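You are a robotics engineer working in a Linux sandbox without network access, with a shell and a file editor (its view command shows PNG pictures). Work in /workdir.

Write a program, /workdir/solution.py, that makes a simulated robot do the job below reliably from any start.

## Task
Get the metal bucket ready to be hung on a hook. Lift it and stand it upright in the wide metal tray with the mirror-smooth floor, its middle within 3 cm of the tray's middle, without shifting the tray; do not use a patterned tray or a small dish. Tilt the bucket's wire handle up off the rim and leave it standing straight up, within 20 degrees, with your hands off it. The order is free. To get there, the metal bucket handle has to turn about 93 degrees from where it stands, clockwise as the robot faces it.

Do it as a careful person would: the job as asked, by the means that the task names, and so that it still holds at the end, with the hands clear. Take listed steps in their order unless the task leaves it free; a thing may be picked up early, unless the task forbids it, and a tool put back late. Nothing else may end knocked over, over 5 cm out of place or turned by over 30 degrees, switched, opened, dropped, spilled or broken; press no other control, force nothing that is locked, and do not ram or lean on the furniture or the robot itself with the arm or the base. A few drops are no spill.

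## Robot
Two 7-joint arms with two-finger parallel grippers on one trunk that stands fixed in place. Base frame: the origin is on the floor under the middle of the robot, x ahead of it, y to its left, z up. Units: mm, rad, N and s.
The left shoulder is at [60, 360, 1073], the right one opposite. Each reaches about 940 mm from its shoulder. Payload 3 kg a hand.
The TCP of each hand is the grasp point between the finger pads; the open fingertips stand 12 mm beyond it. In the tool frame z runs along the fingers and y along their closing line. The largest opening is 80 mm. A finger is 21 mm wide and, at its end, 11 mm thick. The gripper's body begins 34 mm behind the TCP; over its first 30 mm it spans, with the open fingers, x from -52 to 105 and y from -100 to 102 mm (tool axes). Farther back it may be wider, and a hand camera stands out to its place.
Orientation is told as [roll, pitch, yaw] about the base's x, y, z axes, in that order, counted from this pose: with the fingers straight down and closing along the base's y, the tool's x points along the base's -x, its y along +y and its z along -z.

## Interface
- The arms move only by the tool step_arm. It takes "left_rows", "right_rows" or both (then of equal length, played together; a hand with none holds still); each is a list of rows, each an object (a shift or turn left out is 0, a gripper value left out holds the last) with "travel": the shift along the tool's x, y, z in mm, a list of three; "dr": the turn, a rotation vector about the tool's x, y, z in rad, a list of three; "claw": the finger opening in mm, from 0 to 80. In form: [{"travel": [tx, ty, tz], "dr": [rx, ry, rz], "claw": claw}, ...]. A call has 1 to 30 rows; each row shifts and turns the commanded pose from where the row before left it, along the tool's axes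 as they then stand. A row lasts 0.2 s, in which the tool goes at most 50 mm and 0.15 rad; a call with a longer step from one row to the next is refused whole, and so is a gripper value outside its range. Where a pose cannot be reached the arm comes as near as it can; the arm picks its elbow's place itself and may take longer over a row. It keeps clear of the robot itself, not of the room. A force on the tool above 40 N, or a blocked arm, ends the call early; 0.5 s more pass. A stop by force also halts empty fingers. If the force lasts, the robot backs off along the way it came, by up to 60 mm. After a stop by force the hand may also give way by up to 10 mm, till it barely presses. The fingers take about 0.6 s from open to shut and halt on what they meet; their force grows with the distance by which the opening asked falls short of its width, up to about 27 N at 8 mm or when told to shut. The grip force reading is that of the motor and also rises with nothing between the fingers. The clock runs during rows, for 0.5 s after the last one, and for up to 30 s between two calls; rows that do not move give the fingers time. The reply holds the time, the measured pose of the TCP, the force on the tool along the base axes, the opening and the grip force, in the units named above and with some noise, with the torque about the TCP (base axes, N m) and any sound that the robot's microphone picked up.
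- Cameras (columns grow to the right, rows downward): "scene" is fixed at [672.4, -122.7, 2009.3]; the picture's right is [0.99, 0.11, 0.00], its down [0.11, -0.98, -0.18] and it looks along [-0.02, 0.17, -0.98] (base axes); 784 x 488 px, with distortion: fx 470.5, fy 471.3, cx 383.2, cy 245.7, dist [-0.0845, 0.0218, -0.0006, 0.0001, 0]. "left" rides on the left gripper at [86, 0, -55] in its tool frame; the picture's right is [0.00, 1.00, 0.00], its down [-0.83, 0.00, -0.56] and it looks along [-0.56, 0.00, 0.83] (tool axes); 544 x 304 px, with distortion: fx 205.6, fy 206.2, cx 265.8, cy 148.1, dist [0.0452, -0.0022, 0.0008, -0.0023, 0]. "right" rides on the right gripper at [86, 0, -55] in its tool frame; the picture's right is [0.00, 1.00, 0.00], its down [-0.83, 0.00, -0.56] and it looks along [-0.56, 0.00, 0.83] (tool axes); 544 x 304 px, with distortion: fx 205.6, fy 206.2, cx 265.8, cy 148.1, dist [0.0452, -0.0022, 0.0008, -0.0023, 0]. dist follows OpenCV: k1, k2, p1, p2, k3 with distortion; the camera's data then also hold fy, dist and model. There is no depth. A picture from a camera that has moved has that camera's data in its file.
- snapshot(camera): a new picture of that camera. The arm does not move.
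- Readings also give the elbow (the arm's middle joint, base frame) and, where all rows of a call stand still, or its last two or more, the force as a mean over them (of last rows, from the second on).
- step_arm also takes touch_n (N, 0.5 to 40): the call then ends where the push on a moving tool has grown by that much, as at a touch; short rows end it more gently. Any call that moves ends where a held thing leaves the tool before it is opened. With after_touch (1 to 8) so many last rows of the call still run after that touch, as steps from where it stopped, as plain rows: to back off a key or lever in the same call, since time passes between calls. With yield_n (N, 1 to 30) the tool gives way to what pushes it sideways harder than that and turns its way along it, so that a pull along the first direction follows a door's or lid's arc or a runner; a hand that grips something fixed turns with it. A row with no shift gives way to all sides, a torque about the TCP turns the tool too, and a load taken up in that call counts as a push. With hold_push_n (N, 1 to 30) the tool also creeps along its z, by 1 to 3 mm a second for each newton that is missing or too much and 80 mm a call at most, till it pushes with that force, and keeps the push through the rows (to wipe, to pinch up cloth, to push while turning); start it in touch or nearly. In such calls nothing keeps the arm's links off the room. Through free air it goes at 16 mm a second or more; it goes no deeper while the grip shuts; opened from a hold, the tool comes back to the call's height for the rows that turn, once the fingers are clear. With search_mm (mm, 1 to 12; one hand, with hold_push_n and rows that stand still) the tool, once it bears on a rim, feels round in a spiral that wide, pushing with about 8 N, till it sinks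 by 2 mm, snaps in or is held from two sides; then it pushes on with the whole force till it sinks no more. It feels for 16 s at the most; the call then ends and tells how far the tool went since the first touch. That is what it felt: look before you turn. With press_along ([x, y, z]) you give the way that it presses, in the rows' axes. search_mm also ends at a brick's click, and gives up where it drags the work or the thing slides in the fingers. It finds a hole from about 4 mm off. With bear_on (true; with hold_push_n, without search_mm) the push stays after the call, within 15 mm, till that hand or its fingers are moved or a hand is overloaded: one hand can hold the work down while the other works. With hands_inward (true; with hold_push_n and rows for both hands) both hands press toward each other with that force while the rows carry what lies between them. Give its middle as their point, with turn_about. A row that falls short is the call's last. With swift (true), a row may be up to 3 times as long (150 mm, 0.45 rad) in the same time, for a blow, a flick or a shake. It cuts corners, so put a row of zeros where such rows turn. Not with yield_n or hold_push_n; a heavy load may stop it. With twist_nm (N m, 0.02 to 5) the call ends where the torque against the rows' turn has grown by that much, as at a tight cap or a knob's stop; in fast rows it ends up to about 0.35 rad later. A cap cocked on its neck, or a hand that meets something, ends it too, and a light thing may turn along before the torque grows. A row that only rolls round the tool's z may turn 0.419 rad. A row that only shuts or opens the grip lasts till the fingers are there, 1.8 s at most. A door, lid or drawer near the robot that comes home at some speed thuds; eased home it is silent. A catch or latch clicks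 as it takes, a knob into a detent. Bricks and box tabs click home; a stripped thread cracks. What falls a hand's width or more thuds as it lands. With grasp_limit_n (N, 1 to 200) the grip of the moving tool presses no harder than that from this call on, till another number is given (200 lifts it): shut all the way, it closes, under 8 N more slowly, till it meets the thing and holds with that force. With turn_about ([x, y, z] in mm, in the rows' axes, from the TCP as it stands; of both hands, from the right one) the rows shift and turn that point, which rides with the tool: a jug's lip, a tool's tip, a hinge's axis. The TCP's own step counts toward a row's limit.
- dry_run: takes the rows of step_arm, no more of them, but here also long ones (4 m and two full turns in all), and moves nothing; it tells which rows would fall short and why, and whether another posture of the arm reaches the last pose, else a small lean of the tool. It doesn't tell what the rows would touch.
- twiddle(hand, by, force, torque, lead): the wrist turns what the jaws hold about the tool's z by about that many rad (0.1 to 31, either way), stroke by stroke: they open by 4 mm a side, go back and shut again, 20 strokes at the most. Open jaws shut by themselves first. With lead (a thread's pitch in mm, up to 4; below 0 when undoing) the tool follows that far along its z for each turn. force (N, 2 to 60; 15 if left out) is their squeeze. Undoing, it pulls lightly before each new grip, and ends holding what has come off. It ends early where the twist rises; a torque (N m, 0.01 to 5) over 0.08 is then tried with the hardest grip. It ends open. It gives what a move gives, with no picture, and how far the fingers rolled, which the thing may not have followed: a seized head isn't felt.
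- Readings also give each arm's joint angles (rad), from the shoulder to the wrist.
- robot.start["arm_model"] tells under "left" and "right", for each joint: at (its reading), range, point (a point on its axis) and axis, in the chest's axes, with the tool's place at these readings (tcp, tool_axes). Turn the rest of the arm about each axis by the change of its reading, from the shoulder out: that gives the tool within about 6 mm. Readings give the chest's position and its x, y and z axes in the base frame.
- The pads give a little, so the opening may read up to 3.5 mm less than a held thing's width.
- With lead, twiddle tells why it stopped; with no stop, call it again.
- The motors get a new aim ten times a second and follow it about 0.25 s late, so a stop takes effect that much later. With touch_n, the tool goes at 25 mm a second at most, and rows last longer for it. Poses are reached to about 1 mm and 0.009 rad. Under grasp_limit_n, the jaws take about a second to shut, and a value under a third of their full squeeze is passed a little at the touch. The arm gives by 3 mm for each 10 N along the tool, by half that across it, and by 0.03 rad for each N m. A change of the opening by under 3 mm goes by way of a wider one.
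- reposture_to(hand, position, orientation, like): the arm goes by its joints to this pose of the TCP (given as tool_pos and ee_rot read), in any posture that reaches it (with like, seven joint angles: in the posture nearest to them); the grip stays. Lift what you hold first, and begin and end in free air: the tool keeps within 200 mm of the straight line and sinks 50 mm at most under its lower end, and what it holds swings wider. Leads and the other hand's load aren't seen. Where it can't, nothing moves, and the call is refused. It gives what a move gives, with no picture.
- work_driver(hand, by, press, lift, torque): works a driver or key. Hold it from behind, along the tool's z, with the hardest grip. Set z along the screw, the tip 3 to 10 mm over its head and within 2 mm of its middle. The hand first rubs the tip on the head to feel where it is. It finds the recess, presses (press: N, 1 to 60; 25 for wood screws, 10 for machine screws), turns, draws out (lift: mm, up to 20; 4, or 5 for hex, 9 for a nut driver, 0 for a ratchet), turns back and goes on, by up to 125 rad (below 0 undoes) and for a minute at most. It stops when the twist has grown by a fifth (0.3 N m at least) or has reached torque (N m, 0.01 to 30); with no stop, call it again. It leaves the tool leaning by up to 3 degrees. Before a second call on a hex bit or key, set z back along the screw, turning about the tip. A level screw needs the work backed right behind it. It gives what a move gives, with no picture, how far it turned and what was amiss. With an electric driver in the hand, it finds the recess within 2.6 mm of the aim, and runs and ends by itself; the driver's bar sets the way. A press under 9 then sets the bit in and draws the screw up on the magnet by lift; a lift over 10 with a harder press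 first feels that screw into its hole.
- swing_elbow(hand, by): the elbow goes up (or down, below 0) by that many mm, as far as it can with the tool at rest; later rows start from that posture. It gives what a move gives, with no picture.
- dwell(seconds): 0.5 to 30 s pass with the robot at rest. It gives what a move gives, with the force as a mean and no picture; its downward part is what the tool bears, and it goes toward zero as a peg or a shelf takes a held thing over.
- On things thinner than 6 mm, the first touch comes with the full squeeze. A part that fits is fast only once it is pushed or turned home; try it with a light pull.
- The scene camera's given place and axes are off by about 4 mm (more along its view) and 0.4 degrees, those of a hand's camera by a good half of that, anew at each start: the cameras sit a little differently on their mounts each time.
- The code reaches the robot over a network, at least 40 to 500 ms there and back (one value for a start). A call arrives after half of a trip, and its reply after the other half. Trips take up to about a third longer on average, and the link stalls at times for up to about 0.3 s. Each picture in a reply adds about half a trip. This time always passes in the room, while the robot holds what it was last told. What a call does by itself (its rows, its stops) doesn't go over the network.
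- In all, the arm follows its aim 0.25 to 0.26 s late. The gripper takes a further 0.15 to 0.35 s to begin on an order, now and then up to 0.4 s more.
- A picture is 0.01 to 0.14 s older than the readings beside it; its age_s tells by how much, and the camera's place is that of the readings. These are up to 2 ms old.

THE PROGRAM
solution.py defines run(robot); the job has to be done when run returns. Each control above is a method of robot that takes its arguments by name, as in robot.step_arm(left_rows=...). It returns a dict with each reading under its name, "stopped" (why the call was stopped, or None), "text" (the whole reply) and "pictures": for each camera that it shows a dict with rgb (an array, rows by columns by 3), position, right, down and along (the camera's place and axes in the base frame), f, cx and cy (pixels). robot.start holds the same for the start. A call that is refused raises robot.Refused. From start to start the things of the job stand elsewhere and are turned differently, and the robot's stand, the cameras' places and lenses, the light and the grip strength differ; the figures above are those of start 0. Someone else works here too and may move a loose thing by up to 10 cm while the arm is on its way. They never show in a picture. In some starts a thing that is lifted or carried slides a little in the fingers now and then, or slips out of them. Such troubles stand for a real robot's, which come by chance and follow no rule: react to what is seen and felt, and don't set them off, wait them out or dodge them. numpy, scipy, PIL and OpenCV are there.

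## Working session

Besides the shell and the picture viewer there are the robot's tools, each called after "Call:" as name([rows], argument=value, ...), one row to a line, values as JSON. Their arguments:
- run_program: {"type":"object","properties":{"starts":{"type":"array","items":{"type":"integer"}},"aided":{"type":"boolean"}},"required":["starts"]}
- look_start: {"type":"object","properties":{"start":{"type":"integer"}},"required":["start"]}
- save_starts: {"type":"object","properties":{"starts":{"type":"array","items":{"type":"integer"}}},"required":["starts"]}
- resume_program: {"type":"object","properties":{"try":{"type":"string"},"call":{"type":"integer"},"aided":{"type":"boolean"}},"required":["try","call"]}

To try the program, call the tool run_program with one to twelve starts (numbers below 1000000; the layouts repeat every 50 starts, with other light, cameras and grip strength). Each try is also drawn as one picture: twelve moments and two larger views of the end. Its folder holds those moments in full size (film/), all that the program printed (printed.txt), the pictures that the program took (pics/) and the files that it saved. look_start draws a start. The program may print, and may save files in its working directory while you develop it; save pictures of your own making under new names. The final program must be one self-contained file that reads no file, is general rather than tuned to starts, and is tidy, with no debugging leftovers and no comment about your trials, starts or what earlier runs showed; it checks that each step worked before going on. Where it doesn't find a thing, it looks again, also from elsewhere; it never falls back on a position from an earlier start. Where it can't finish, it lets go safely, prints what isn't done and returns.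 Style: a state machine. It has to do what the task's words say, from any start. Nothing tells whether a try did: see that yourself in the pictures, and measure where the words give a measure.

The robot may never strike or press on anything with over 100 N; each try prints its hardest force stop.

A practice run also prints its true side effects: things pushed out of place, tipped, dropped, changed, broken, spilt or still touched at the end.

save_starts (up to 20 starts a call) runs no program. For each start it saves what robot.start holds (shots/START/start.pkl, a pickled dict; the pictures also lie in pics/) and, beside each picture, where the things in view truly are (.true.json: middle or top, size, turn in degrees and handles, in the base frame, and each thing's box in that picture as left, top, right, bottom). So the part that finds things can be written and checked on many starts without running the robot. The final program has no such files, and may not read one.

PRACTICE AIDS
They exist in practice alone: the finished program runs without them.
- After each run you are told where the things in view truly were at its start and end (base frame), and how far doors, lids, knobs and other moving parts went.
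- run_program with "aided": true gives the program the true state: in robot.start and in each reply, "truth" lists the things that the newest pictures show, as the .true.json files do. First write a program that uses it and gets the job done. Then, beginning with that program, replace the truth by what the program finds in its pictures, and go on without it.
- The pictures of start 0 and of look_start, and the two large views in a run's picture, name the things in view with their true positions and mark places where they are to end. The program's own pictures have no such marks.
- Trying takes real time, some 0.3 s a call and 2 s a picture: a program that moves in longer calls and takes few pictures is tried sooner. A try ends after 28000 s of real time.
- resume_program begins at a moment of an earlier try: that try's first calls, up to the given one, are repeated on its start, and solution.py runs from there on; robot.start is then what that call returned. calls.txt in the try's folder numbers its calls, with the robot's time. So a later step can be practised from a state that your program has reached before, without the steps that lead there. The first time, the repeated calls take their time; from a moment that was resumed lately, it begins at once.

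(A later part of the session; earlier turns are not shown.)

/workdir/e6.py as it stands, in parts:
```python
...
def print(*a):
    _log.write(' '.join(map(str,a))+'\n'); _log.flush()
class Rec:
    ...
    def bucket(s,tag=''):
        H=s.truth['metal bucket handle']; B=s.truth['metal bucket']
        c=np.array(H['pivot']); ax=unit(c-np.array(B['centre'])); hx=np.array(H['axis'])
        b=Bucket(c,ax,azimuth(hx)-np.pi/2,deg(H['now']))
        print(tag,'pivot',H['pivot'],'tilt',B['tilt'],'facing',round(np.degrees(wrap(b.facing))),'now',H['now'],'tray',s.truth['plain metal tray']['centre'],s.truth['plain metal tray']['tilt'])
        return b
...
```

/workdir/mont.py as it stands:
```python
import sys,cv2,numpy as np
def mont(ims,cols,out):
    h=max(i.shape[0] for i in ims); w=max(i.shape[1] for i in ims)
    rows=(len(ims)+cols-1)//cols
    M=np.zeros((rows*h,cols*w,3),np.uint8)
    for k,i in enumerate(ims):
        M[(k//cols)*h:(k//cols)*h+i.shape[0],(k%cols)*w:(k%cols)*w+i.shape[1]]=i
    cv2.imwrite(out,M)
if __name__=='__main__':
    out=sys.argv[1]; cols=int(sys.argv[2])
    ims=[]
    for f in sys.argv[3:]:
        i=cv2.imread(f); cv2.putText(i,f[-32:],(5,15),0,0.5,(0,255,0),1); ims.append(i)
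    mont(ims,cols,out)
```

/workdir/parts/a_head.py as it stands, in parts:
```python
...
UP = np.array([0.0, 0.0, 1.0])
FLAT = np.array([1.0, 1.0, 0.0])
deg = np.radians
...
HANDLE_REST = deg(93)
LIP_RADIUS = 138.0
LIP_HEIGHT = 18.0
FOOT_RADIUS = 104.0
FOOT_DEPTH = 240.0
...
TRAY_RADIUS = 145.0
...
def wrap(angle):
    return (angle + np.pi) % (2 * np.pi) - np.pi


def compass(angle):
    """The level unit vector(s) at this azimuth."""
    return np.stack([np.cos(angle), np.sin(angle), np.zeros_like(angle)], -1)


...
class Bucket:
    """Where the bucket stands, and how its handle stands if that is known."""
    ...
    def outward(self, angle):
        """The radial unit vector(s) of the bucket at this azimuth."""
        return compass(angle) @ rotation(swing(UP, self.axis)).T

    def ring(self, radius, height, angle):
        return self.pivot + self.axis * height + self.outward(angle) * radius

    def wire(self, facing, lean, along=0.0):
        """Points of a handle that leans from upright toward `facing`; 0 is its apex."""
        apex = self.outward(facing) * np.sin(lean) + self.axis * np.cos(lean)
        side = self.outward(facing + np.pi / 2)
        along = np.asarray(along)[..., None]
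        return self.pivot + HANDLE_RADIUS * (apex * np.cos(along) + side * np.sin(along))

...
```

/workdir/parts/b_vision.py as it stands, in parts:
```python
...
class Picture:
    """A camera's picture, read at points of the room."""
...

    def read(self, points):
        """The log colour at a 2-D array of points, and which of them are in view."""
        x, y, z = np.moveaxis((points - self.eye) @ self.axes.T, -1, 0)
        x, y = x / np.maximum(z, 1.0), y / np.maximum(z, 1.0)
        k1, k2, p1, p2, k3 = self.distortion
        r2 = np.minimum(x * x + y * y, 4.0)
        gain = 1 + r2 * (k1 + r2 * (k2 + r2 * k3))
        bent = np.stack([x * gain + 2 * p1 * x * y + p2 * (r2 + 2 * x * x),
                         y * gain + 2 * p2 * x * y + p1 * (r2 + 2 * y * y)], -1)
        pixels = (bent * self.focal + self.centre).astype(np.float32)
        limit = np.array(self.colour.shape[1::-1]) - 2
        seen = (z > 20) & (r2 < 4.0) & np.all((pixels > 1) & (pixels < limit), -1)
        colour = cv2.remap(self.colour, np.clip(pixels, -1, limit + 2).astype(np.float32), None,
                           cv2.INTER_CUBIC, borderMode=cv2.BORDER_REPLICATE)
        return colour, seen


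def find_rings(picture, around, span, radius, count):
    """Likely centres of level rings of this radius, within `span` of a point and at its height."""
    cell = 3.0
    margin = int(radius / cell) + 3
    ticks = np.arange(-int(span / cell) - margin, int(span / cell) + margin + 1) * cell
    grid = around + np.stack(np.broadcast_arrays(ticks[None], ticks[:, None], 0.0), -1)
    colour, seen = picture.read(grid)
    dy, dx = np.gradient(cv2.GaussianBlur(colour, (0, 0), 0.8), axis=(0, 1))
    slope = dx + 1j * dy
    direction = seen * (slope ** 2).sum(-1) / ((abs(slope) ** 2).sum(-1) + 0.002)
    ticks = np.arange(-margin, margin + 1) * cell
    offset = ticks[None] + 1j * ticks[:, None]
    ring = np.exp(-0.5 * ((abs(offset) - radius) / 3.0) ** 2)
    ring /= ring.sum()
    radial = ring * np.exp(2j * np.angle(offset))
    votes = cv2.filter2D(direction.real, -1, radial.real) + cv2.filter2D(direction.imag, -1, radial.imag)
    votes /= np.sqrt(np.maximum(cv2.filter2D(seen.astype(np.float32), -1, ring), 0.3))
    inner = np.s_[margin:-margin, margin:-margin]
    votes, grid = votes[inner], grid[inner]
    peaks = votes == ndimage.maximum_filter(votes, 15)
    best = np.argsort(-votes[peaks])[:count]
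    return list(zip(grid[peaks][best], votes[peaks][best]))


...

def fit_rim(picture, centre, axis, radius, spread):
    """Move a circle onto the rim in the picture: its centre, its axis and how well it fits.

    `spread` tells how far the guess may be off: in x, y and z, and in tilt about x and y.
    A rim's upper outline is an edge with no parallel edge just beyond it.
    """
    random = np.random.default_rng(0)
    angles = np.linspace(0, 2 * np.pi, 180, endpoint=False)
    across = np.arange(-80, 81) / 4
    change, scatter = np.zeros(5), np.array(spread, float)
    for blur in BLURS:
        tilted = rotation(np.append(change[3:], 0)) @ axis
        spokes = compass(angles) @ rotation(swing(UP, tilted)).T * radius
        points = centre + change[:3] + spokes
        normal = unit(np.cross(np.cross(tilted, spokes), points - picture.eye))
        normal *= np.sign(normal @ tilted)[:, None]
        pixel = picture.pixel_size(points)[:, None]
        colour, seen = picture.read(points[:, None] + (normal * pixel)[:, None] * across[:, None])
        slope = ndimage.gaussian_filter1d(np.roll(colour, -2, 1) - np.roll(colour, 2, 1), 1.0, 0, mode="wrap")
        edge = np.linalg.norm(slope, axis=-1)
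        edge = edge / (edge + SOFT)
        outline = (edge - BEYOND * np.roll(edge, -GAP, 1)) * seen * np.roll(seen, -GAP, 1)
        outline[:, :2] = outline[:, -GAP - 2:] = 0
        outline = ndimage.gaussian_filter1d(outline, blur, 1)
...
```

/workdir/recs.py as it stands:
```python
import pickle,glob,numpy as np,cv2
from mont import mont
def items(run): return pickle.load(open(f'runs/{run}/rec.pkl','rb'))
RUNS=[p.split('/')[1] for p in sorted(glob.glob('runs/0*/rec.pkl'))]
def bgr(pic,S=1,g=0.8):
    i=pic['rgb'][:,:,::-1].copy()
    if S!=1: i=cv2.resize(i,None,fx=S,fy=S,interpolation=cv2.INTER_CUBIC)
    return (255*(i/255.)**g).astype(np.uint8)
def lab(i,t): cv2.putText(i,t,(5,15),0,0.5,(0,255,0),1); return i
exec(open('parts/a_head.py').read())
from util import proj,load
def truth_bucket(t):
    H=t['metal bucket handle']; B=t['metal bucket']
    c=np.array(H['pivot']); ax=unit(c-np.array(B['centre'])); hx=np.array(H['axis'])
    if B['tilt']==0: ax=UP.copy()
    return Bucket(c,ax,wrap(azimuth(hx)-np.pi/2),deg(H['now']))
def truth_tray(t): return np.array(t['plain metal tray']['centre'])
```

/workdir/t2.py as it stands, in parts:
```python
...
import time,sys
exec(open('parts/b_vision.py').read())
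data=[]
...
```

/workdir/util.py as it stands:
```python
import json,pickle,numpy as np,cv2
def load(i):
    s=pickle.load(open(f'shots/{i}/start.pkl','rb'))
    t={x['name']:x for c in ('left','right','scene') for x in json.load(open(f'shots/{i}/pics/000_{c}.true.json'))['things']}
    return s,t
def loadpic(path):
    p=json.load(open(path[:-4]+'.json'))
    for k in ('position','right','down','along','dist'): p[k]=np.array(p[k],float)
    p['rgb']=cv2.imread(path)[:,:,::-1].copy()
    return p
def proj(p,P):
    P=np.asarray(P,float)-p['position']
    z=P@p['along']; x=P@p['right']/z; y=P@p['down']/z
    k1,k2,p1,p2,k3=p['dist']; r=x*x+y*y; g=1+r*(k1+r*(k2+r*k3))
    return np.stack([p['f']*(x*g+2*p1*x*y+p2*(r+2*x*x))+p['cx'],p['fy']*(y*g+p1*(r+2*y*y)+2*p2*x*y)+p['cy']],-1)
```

```bash
cd /workdir && sed -i 's/^LIP_RADIUS = 138.0/LIP_RADIUS = 136.5/; s/^LIP_HEIGHT = 18.0/LIP_HEIGHT = 18.5/' parts/a_head.py && python3 - <<'E'
s=open('parts/b_vision.py').read()
a=s.index('    def read(self, points):'); b=s.index('def find_rings')
s=s[:a]+'''    def project(self, points):
        """The pixels of these points, and which of them are in view."""
        x, y, z = np.moveaxis((points - self.eye) @ self.axes.T, -1, 0)
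        x, y = x / np.maximum(z, 1.0), y / np.maximum(z, 1.0)
        k1, k2, p1, p2, k3 = self.distortion
        r2 = np.minimum(x * x + y * y, 4.0)
        gain = 1 + r2 * (k1 + r2 * (k2 + r2 * k3))
        bent = np.stack([x * gain + 2 * p1 * x * y + p2 * (r2 + 2 * x * x),
                         y * gain + 2 * p2 * x * y + p1 * (r2 + 2 * y * y)], -1)
        pixels = bent * self.focal + self.centre
        limit = np.array(self.colour.shape[1::-1]) - 1
        seen = (z > 20) & (r2 < 4.0) & np.all((pixels > 1) & (pixels < limit - 1), -1)
        return np.clip(pixels, 0, limit).astype(np.float32), seen

    def read(self, points):
        """The log colour at a 2-D array of points, and which of them are in view."""
        pixels, seen = self.project(points)
        return cv2.remap(self.colour, pixels, None, cv2.INTER_CUBIC, borderMode=cv2.BORDER_REPLICATE), seen

    def thin_lines(self, directions):
        """For each direction and pixel, how clearly a thin light or dark line runs there (0 to 1)."""
        x, y = np.meshgrid(np.arange(-8, 9), np.arange(-8, 9))
        maps = []
        for angle in np.arange(directions) * np.pi / directions:
            along = x * np.cos(angle) + y * np.sin(angle)
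            across = y * np.cos(angle) - x * np.sin(angle)
            strips = [np.exp(-0.5 * ((along / LONG) ** 2 + ((across - side) / 0.5) ** 2)) for side in (-SIDE, 0, SIDE)]
            left, middle, right = (cv2.filter2D(self.colour, -1, strip / strip.sum()) for strip in strips)
            ridge = np.maximum(middle - np.maximum(left, right), np.minimum(left, right) - middle)
            ridge = np.maximum(ridge.max(-1), 0)
            maps.append(cv2.dilate(ridge / (ridge + HALF), np.ones((3, 3))))
        return np.array(maps)


'''+s[b:]
s+='''

def handle_evidence(picture, bucket, facings, leans):
    """For each facing and lean, how much the picture speaks for a wire that stands so."""
    lines = picture.thin_lines(12)
    along = np.linspace(-np.pi / 2, np.pi / 2, 61)
    lip = bucket.pivot + bucket.axis * LIP_HEIGHT
    evidence = []
    for facing in facings:
        points = np.array([bucket.wire(facing, lean, along) for lean in leans])
        pixels, seen = picture.project(points)
        run = np.gradient(pixels, axis=1)
        direction = np.rint(np.arctan2(run[..., 1], run[..., 0]) / np.pi * 12).astype(int) % 12
        column, row = np.moveaxis(np.rint(pixels).astype(int), -1, 0)
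        ray = points - picture.eye
        reach = ((lip - picture.eye) @ bucket.axis) / (ray @ bucket.axis)
        beside_lip = np.linalg.norm(picture.eye + ray * reach[..., None] - lip, axis=-1) - LIP_RADIUS
        above = (points - lip) @ bucket.axis > 0
        seen &= np.where(above, abs(beside_lip + 8) > 14, beside_lip > CLEAR)
        length = np.minimum(np.linalg.norm(run, axis=-1), 4.0)
        evidence.append((seen * length * (lines[direction, row, column] - BAR)).sum(1))
    return np.array(evidence)
LONG=3.; SIDE=2.; HALF=.04; BAR=.4; CLEAR=10
'''
open('parts/b_vision.py','w').write(s)
E
cat > t4.py <<'E'
from recs import *
import time,sys
exec(open('parts/b_vision.py').read())
def fitb(p,b,spread=[8,8,3,.03,.03]):
    c,ax,sc=fit_rim(p,b.pivot+b.axis*LIP_HEIGHT,UP,LIP_RADIUS,spread); return Bucket(c-ax*LIP_HEIGHT,ax)
groups=[]
for r in RUNS:
    it=items(r); g=[]
    for y in it:
        if y['tag'] in('inspect','final'):
            b=truth_bucket(y['truth']); p=Picture(y['pic']); g.append((y['cam'],p,fitb(p,b)))
            if y['cam']=='scene': groups.append((r,y['tag'],g,b)); g=[]
F=deg(np.arange(0,360,3.)); L=deg(np.append(np.arange(0,80,2.),93))
def ev(cams,verbose=False,Ls=L):
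    E=[]
    for r,tag,g,b in groups:
        if len(Ls)==1 and tag=='final': continue
        S=sum(handle_evidence(p,bb,F,Ls) for c,p,bb in g if c in cams)
        i,j=np.unravel_index(S.argmax(),S.shape)
        err=wrap(F[i]-b.facing)
        if tag=='final': err=wrap(2*err)/2
        far=abs(wrap(F-F[i]))>deg(40)
        E.append([np.degrees(err),np.degrees(Ls[j]),S.max(),S[far,-1].max(),S[:,:-1].max() if len(Ls)>1 else 0,S[:,-1].max()])
        if verbose: print(r,tag,round(np.degrees(b.facing)),round(np.degrees(b.lean)),np.round(E[-1]))
    E=np.array(E); print(cams,'err sd',E[:,0].std().round(1),'max',abs(E[:,0]).max().round(),'min margin',(E[:,2]-E[:,3]).min().round(1))
if __name__=='__main__':
    t0=time.time(); ev(('left','right'),True); print(time.time()-t0)
E
python3 t4.py
```

```text
Still running in the background as job /tmp/bash_jobs.1000/6a8d2ad2d729 (pid 2325).
```

```bash
cd /workdir && kill -- -$(cat /tmp/bash_jobs.1000/6a8d2ad2d729/pid); cat /tmp/bash_jobs.1000/6a8d2ad2d729/stdout | head -60
```

```text
(no output)
```

```bash
cd /workdir && python3 - <<'E'
s=open('parts/a_head.py').read()
s=s.replace('''        apex = self.outward(facing) * np.sin(lean) + self.axis * np.cos(lean)
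        side = self.outward(facing + np.pi / 2)
        along = np.asarray(along)[..., None]
''','''        lean, along = np.asarray(lean)[..., None], np.asarray(along)[..., None]
        apex = self.outward(facing) * np.sin(lean) + self.axis * np.cos(lean)
        side = self.outward(facing + np.pi / 2)
''')
open('parts/a_head.py','w').write(s)
s=open('parts/b_vision.py').read()
s=s.replace("points = np.array([bucket.wire(facing, lean, along) for lean in leans])","points = bucket.wire(facing, leans[:, None], along)")
open('parts/b_vision.py','w').write(s)
E
cat > t5.py <<'E'
from recs import *
import time
exec(open('parts/b_vision.py').read())
y=items(RUNS[0])[0]; b=truth_bucket(y['truth'])
t=time.time(); p=Picture(y['pic']); print('pic',time.time()-t)
t=time.time(); l=p.thin_lines(12); print('lines',time.time()-t)
t=time.time(); fit_rim(p,b.pivot+b.axis*LIP_HEIGHT,UP,LIP_RADIUS,[8,8,3,.03,.03]); print('fit',time.time()-t)
F=deg(np.arange(0,360,3.)); L=deg(np.append(np.arange(0,80,2.),93))
t=time.time(); S=handle_evidence(p,b,F,L); print('ev',time.time()-t)
cv2.imwrite('v/a.png',cv2.resize((l.max(0)*255).astype(np.uint8),None,fx=2,fy=2))
E
timeout 100 python3 t5.py; free -m
```

```text
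pic 0.004682064056396484
lines 4.5883870124816895
fit 0.03977370262145996
ev 4.633392810821533
               total        used        free      shared  buff/cache   available
Mem:            3987         325        3342          13         539        3661
Swap:              0           0           0
```

```bash
cd /workdir && python3 - <<'E'
s=open('parts/b_vision.py').read()
s=s.replace("strips = [np.exp(-0.5 * ((along / LONG) ** 2 + ((across - side) / 0.5) ** 2)) for side in (-SIDE, 0, SIDE)]","strips = [np.maximum(1 - abs(along) / LONG, 0) * np.maximum(1 - abs(across - side), 0) for side in (-SIDE, 0, SIDE)]").replace("LONG=3.;","LONG=7.;")
s=s.replace("(cv2.filter2D(self.colour, -1, strip / strip.sum())","(cv2.filter2D(self.colour, -1, np.float32(strip / strip.sum()))")
open('parts/b_vision.py','w').write(s)
E
timeout 100 python3 t5.py
```

```text
pic 0.005036830902099609
lines 4.432306528091431
fit 0.039696693420410156
ev 4.632912635803223
```

```bash
cd /workdir && cat > t6.py <<'E'
import cv2,numpy as np,time
im=np.random.rand(304,544,3).astype(np.float32)
for n in (17,11,9):
  k=np.random.rand(n,n).astype(np.float32)
  for a in (im,im[...,0].copy()):
    t=time.time(); cv2.filter2D(a,-1,k); print(n,a.shape,time.time()-t)
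t=time.time(); im.max(-1); print('max',time.time()-t)
t=time.time(); cv2.dilate(im[...,0].copy(),np.ones((3,3))); print('dil',time.time()-t)
print(cv2.getNumThreads())
E
python3 t6.py
```

```text
17 (304, 544, 3) 0.12023377418518066
17 (304, 544) 0.041234731674194336
11 (304, 544, 3) 0.004251241683959961
11 (304, 544) 0.0014264583587646484
9 (304, 544, 3) 0.0027112960815429688
9 (304, 544) 0.0009279251098632812
max 0.008300304412841797
dil 0.00047278404235839844
2
```

```bash
cd /workdir && python3 - <<'E'
s=open('parts/b_vision.py').read()
a=s.index("        x, y = np.meshgrid(np.arange(-8, 9)"); b=s.index("            ridge = np.maximum(middle")
s=s[:a]+'''        x, y = np.meshgrid(np.arange(-5, 6), np.arange(-5, 6))
        maps = []
        for angle in np.arange(directions) * np.pi / directions:
            cos, sin = np.cos(angle), np.sin(angle)
            strip = np.clip(LONG - abs(x * cos + y * sin), 0, 3) * np.clip(1 - abs(y * cos - x * sin), 0, 1)
            middle = cv2.filter2D(self.colour, -1, strip / strip.sum())
            left, right = (cv2.warpAffine(middle, np.array([[1, 0, -sin * side], [0, 1, cos * side]]),
                                          middle.shape[1::-1], borderMode=cv2.BORDER_REPLICATE)
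                           for side in (-SIDE, SIDE))
'''+s[b:]
s=s.replace("LONG=7.;","LONG=6.;")
open('parts/b_vision.py','w').write(s)
E
timeout 100 python3 t5.py && timeout 500 python3 t4.py
```

```text
pic 0.0046155452728271484
lines 0.2511112689971924
fit 0.05594921112060547
ev 0.40685486793518066
009_start0 inspect 118 93 [ 2. 93. 94. 85. 14. 94.]
009_start0 inspect -125 93 [-4. 93. 95. 77.  5. 95.]
009_start0 final -139 0 [ -2.   2. 118.  -9. 118.  -9.]
009_start2 inspect 56 93 [ 1. 93. 43. 28.  7. 43.]
009_start2 inspect -177 93 [  3.  93. 131. 100.   6. 131.]
009_start2 inspect -131 93 [ -1.  93. 118.  88.   8. 118.]
009_start2 final -146 1 [ -1.   2. 149.  -7. 149.  -7.]
010_start10 inspect 56 93 [16. 93. 49. 26. 20. 49.]
010_start10 inspect -168 93 [  6.  93. 126.  82.  18. 126.]
010_start10 inspect -135 93 [-12.  93. 114.  88.   7. 114.]
010_start10 final -146 0 [ -1.   0. 151.  -7. 151.  -7.]
010_start11 inspect 176 93 [  7.  93. 117.  88.  11. 117.]
010_start11 inspect -131 93 [ -1.  93. 106.  77.   3. 106.]
010_start11 final -142 0 [  1.   0. 120. -12. 120. -12.]
010_start12 inspect 109 93 [ 2. 93. 77. 71. 17. 77.]
010_start12 inspect -135 93 [-0. 93. 97. 66.  1. 97.]
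010_start12 inspect -139 93 [-2. 93. 99. 71. -1. 99.]
010_start12 final -150 1 [  0.   0. 139.  -4. 139.  -4.]
010_start13 inspect -7 93 [-2. 93. 24. 14.  9. 24.]
010_start13 inspect -121 93 [ -2.  93. 108.  99.  13. 108.]
010_start13 inspect -131 93 [ -1.  93. 115.  98.  11. 115.]
010_start13 inspect -131 93 [ -1.  93. 115.  98.   7. 115.]
010_start13 inspect -131 93 [ -1.  93. 115. 103.   6. 115.]
010_start13 final -144 1 [  0.   0. 150.  -7. 150.  -7.]
010_start14 inspect -142 93 [ -2.  93. 115.  88.   0. 115.]
010_start14 final -140 1 [ -1.   2. 142. -11. 142. -11.]
010_start16 inspect 87 93 [ 0. 93. 64. 46. -9. 64.]
010_start16 inspect -176 93 [  5.  93. 112.  81.  -1. 112.]
010_start16 inspect -130 93 [ -2.  93. 100.  77.  -3. 100.]
010_start16 final -147 0 [  0.   0. 133.  -3. 133.  -3.]
010_start4 inspect -18 93 [-0. 93. 22. 12. -2. 22.]
010_start4 inspect -129 93 [ -0.  93. 110.  87.   9. 110.]
010_start4 final -150 0 [ -0.   0. 136.  -8. 136.  -8.]
010_start5 inspect 89 93 [10. 93. 58. 48. 12. 58.]
010_start5 inspect -128 93 [-10.  93. 103.  82.   2. 103.]
010_start5 final -146 0 [ -1.   0. 126. -11. 126. -11.]
010_start6 inspect -10 93 [-2. 93. 23. 16. 13. 23.]
010_start6 inspect -113 93 [ -1.  93. 101.  88.   9. 101.]
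010_start6 final -139 0 [  1.   0. 157. -10. 157. -10.]
010_start7 inspect -61 93 [-2. 93. 56. 45. 18. 56.]
010_start7 inspect -117 93 [ -3.  93. 108.  89.  32. 108.]
010_start7 inspect -129 93 [ -3.  93. 109.  88.  13. 109.]
010_start7 inspect -128 93 [ -4.  93. 106.  86.  10. 106.]
010_start7 inspect -129 93 [ -3.  93. 104.  82.  10. 104.]
010_start7 final -143 1 [ -1.   2. 143.  -8. 143.  -8.]
010_start8 inspect 106 93 [ 8. 93. 74. 63. 22. 74.]
010_start8 inspect -131 93 [-4. 93. 87. 68.  2. 87.]
010_start8 inspect -128 93 [-16.  93.  85.  74.   8.  85.]
010_start8 final -142 0 [  1.   0. 132.  -7. 132.  -7.]
010_start9 inspect 168 93 [  3.  93. 129.  94.  25. 129.]
010_start9 inspect -125 93 [ -1.  93. 110.  88.   1. 110.]
010_start9 final -146 1 [ -1.   0. 151.  -5. 151.  -5.]
('left', 'right') err sd 4.7 max 16.0 min margin 6.4
30.55896830558777
```

View /workdir/v/a.png

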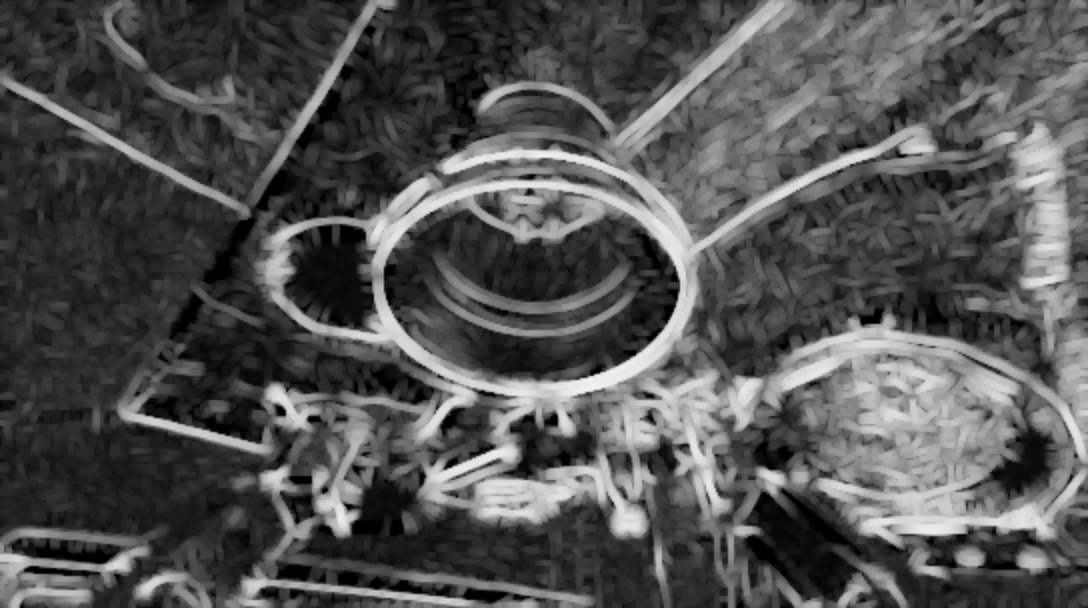

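```bash
cd /workdir && cat > t7.py <<'E'
exec(open('t4.py').read().split("F=deg")[0])
groups=[g for g in groups if g[1]=='inspect']
F=deg(np.arange(0,360,2.)); L=deg(np.array([93.]))
orig=Picture.thin_lines
def prep():
    global HALF
    HALF=.04
    for r,tag,g,b in groups:
        for c,p,bb in g: p.cache=(orig(p,12)*255).astype(np.uint8)
def tl(p,n):
    v=np.arange(256)/256; r=.04*v/(1-v); return (r/(r+HALF)).astype(np.float32)[p.cache]
Picture.thin_lines=tl
def ev(cams):
    E=[]
    for r,tag,g,b in groups:
        S=sum(handle_evidence(p,bb,F,L) for c,p,bb in g if c in cams)[:,0]
        row=[wrap(F[S.argmax()]-b.facing)]
        for T in (2,4):
            row.append(wrap(np.angle((np.exp((S-S.max())/T+1j*F)).sum())-b.facing))
        E.append(np.degrees(row))
    E=np.array(E); return f'sd {E.std(0).round(1)} max {abs(E).max(0).round()}'
prep()
for HALF,BAR,CLEAR in ((.04,.4,10),(.04,.5,10),(.04,.5,14),(.04,.4,14),(.04,.4,18),(.04,.6,10),(.08,.35,12),(.04,.45,7)):
    print(HALF,BAR,CLEAR,ev(('left','right')),' +scene',ev(('left','right','scene')),flush=True)
E
timeout 550 python3 t7.py
```

```text
0.04 0.4 10 sd [5.9 7.5 9.3] max [16. 13. 20.]  +scene sd [7.4 6.4 7.5] max [29. 13. 14.]
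0.04 0.5 10 sd [4.5 4.5 5.5] max [16. 10. 13.]  +scene sd [4.5 5.3 6.1] max [13. 17. 24.]
0.04 0.5 14 sd [5.1 5.5 6.6] max [16. 13. 17.]  +scene sd [5.7 5.7 6.7] max [16. 12. 14.]
0.04 0.4 14 sd [ 6.8  9.  11.1] max [18. 19. 24.]  +scene sd [ 7.   8.9 10.7] max [18. 18. 24.]
0.04 0.4 18 sd [23.8 15.  14.9] max [100.  49.  39.]  +scene sd [24.5 20.2 19.6] max [100.  83.  75.]
0.04 0.6 10 sd [3.1 3.  3.5] max [10.  8.  9.]  +scene sd [11.8 11.1 10.6] max [64. 62. 57.]
0.08 0.35 12 sd [5.3 6.1 7.8] max [16. 13. 18.]  +scene sd [5.3 5.8 7.2] max [16. 11. 14.]
0.04 0.45 7 sd [5.1 5.7 6.7] max [16. 10. 14.]  +scene sd [5.2 4.5 4.8] max [17. 10. 11.]
```

```bash
cd /workdir && python3 - <<'E'
from recs import *
ims=[]
for r in RUNS[:12]:
    for y in items(r):
        if y['tag']=='hover' and y['cam']=='left':
            T=truth_tray(y['truth']); b=truth_bucket(y['truth']); S=2
            im=bgr(y['pic'],S)
            for P,col in ((T+UP*15+compass(deg(np.arange(0,360,15.)))*145,(0,255,0)),(b.ring(LIP_RADIUS,LIP_HEIGHT,deg(np.arange(0,360,15.))),(0,255,255)),(b.ring(104,-240,deg(np.arange(0,360,15.))),(255,0,255))):
                for u in proj(y['pic'],P): cv2.circle(im,tuple(np.rint((u+.5)*S-.5).astype(int)),1,col,-1)
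            ims.append(lab(im[80:560,330:740].copy(),r))
mont(ims,4,'v/a.png')
E
```

```text
(no output)
```

View /workdir/v/a.png

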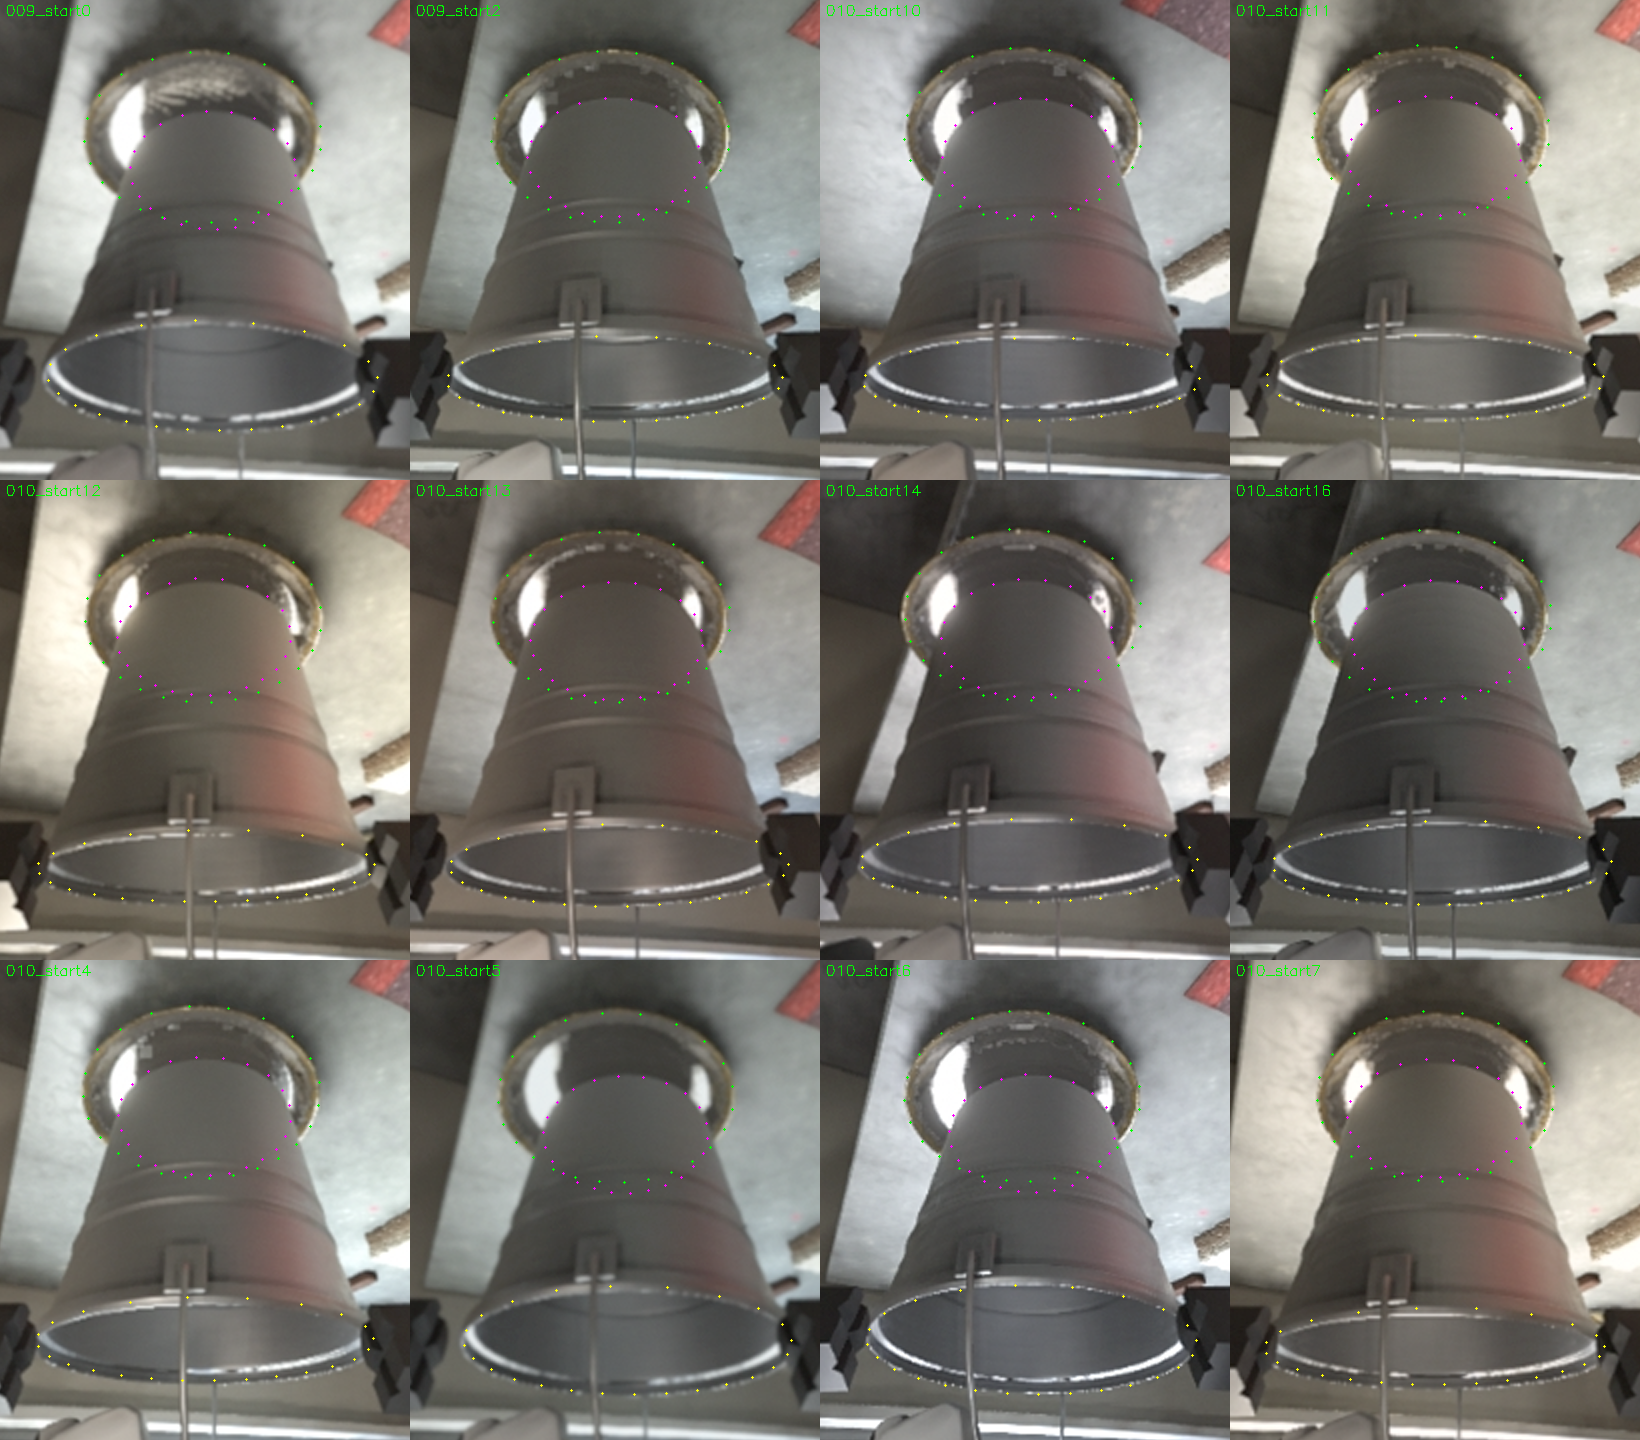

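```bash
cd /workdir && python3 - <<'E'
s=open('parts/b_vision.py').read()
s=s.replace("def fit_rim(picture, centre, axis, radius, spread):","def fit_rim(picture, centre, axis, radius, spread, outer=False):")
s=s.replace("normal *= np.sign(normal @ tilted)[:, None]","normal *= np.sign((normal * (spokes if outer else tilted)).sum(1))[:, None]")
s=s.replace("BAR=.4","BAR=.5")
open('parts/b_vision.py','w').write(s)
E
cat > t8.py <<'E'
from recs import *
exec(open('parts/b_vision.py').read())
rg=np.random.default_rng(0)
for tag,cam in (('hover','left'),('final','left'),('final','right'),('hover','scene'),('final','scene')):
  E=[]
  for r in RUNS:
    for y in items(r):
        if y['tag']==tag and y['cam']==cam:
            T=truth_tray(y['truth'])+UP*15; b=truth_bucket(y['truth']); p=Picture(y['pic'])
            rr=find_rings(p,T+rg.standard_normal(3)*FLAT*30,130,TRAY_RADIUS-2,2)
            c,_,sc=fit_rim(p,rr[0][0],UP,TRAY_RADIUS,[8,8,1,.002,.002],True)
            c0=b.pivot+b.axis*LIP_HEIGHT
            l,ax,s2=fit_rim(p,c0+rg.standard_normal(3)*[7,7,2],UP,LIP_RADIUS,[10,10,3,.05,.05])
            foot=l-ax*(LIP_HEIGHT+FOOT_DEPTH)
            f2,_,s3=fit_rim(p,foot,ax,FOOT_RADIUS,[5,5,1.5,.002,.002],True)
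            E.append(np.r_[(rr[0][0]-T)[:2],rr[0][1]*100,rr[1][1]*100,c-T,sc*100,l-c0,s2*100,(foot-b.foot)[:2],(f2-b.foot)[:2],s3*100,((foot-b.foot)-(c-T))[:2],((f2-b.foot)-(c-T))[:2]])
  E=np.array(E); np.set_printoptions(linewidth=200,suppress=True,precision=1)
  print(tag,cam,'\n      coarse xy,v1,v2 | tray xyz,sc | lip xyz sc | foot xy | foot2 xy sc | rel | rel2'); print(E.mean(0)); print(E.std(0)); print(E.min(0)); print(E.max(0))
E
timeout 500 python3 t8.py
```

```text
hover left 
      coarse xy,v1,v2 | tray xyz,sc | lip xyz sc | foot xy | foot2 xy sc | rel | rel2
[-3.2  1.8 50.6 22.6 -1.8  0.6 -0.3 40.6  0.1 -2.4  0.5 61.1 -1.1 -0.  -0.  -0.6 29.1  0.7 -0.6  1.8 -1.2]
[3.1 4.3 2.2 2.9 3.  4.2 0.2 3.  2.3 4.2 1.9 4.3 3.5 5.3 2.3 1.7 2.  2.9 7.6 1.9 4.3]
[-12.3  -2.4  46.1  19.2  -9.9  -3.1  -1.   31.1  -3.8  -6.4  -1.9  50.3  -6.   -5.8  -3.6  -3.   24.9  -5.8 -17.4  -2.3 -15.5]
[ 0.1 14.7 54.7 28.4  1.9 13.8 -0.  43.9  4.   7.2  3.8 65.3  4.8 12.6  3.4  2.3 32.2  4.8 13.9  6.3  2.4]
final left 
      coarse xy,v1,v2 | tray xyz,sc | lip xyz sc | foot xy | foot2 xy sc | rel | rel2
[-3.1  0.9 46.3 23.8 -1.4 -0.4 -0.1 39.   0.  -2.2  0.3 59.4 -1.7 -0.4 -1.8  2.1 25.9 -0.3  0.  -0.4  2.5]
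[2.3 1.8 1.7 3.5 2.  2.  0.1 1.7 1.4 2.  1.4 3.1 2.5 3.1 3.5 4.  1.9 1.8 3.5 3.7 3.7]
[ -6.7  -1.7  43.7  16.   -5.4  -3.6  -0.5  35.4  -1.9  -5.3  -1.6  52.6  -5.3  -5.9 -10.   -3.9  21.5  -5.4  -7.9 -10.6  -3.2]
[ 0.3  4.9 49.6 28.4  1.5  4.1  0.  42.1  2.5  0.8  3.  63.4  2.1  5.3  2.8  9.5 28.5  1.8  6.8  2.5  9.6]
final right 
      coarse xy,v1,v2 | tray xyz,sc | lip xyz sc | foot xy | foot2 xy sc | rel | rel2
[-9.3 -6.4 38.6 31.1 -1.5 -2.6 -0.  30.4  0.3 -1.  -0.1 59.1 -1.8 -2.  -0.6 -2.4 29.3 -0.3  0.6  0.9  0.2]
[3.9 2.9 1.2 2.4 3.2 2.1 0.1 1.5 2.3 1.8 1.5 1.7 2.7 2.  3.5 2.7 2.7 2.8 1.  2.4 1.8]
[-15.1 -10.8  36.4  26.3  -8.1  -6.1  -0.5  27.   -3.3  -4.2  -3.2  55.9  -6.7  -5.4  -6.7  -6.7  25.8  -4.4  -1.3  -4.1  -3.1]
[ 1.1 -1.5 40.6 36.4  3.6  0.5  0.2 33.1  4.2  1.6  2.6 61.8  1.9  1.2  4.   1.2 34.2  6.3  3.3  6.8  3.6]
hover scene 
      coarse xy,v1,v2 | tray xyz,sc | lip xyz sc | foot xy | foot2 xy sc | rel | rel2
[ -1.5  17.6  47.5  34.5  -2.   19.6  -0.   28.6   1.    0.4   1.1  55.8   0.3   2.2   1.6   0.5  52.    2.3 -17.4   3.6 -19.1]
[29.8 22.2  6.7  4.6 31.6 23.4  0.1  4.1  2.9  4.   2.   4.5  4.7  7.1  3.4  5.2  6.2 32.3 23.6 31.6 22.6]
[-40.2 -27.4  35.5  27.6 -41.3 -28.7  -0.2  23.4  -4.   -6.2  -1.4  47.9  -6.1  -3.5  -4.5  -7.5  35.3 -84.7 -70.  -83.7 -68.7]
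[72.9 68.8 59.  41.1 79.2 72.2  0.2 36.8  6.8  7.6  7.  63.5  9.5 22.3  6.4 10.7 63.6 50.8 28.5 39.7 21.2]
final scene 
      coarse xy,v1,v2 | tray xyz,sc | lip xyz sc | foot xy | foot2 xy sc | rel | rel2
[  8.3  -8.2  44.1  40.7   8.  -10.1  -0.   31.    1.4   0.2   1.7  67.    0.2  -0.5   1.8   0.4  52.1  -7.7   9.7  -6.2  10.5]
[25.6 34.8  5.6  5.  25.6 35.3  0.1  2.8  3.2  4.2  2.6  4.3  4.3  5.2  3.5  4.9 10.4 26.3 35.7 25.7 33.3]
[-44.  -70.4  30.9  30.8 -43.1 -74.5  -0.2  25.5  -3.5  -7.8  -3.5  58.9  -8.2 -10.7  -3.1  -9.   41.  -49.5 -62.2 -49.  -49.8]
[48.8 57.1 52.5 49.3 49.7 51.5  0.2 36.4  6.7  7.9  8.5 73.4  5.9 11.3  7.3  9.3 69.7 48.  74.5 42.4 74.2]
```

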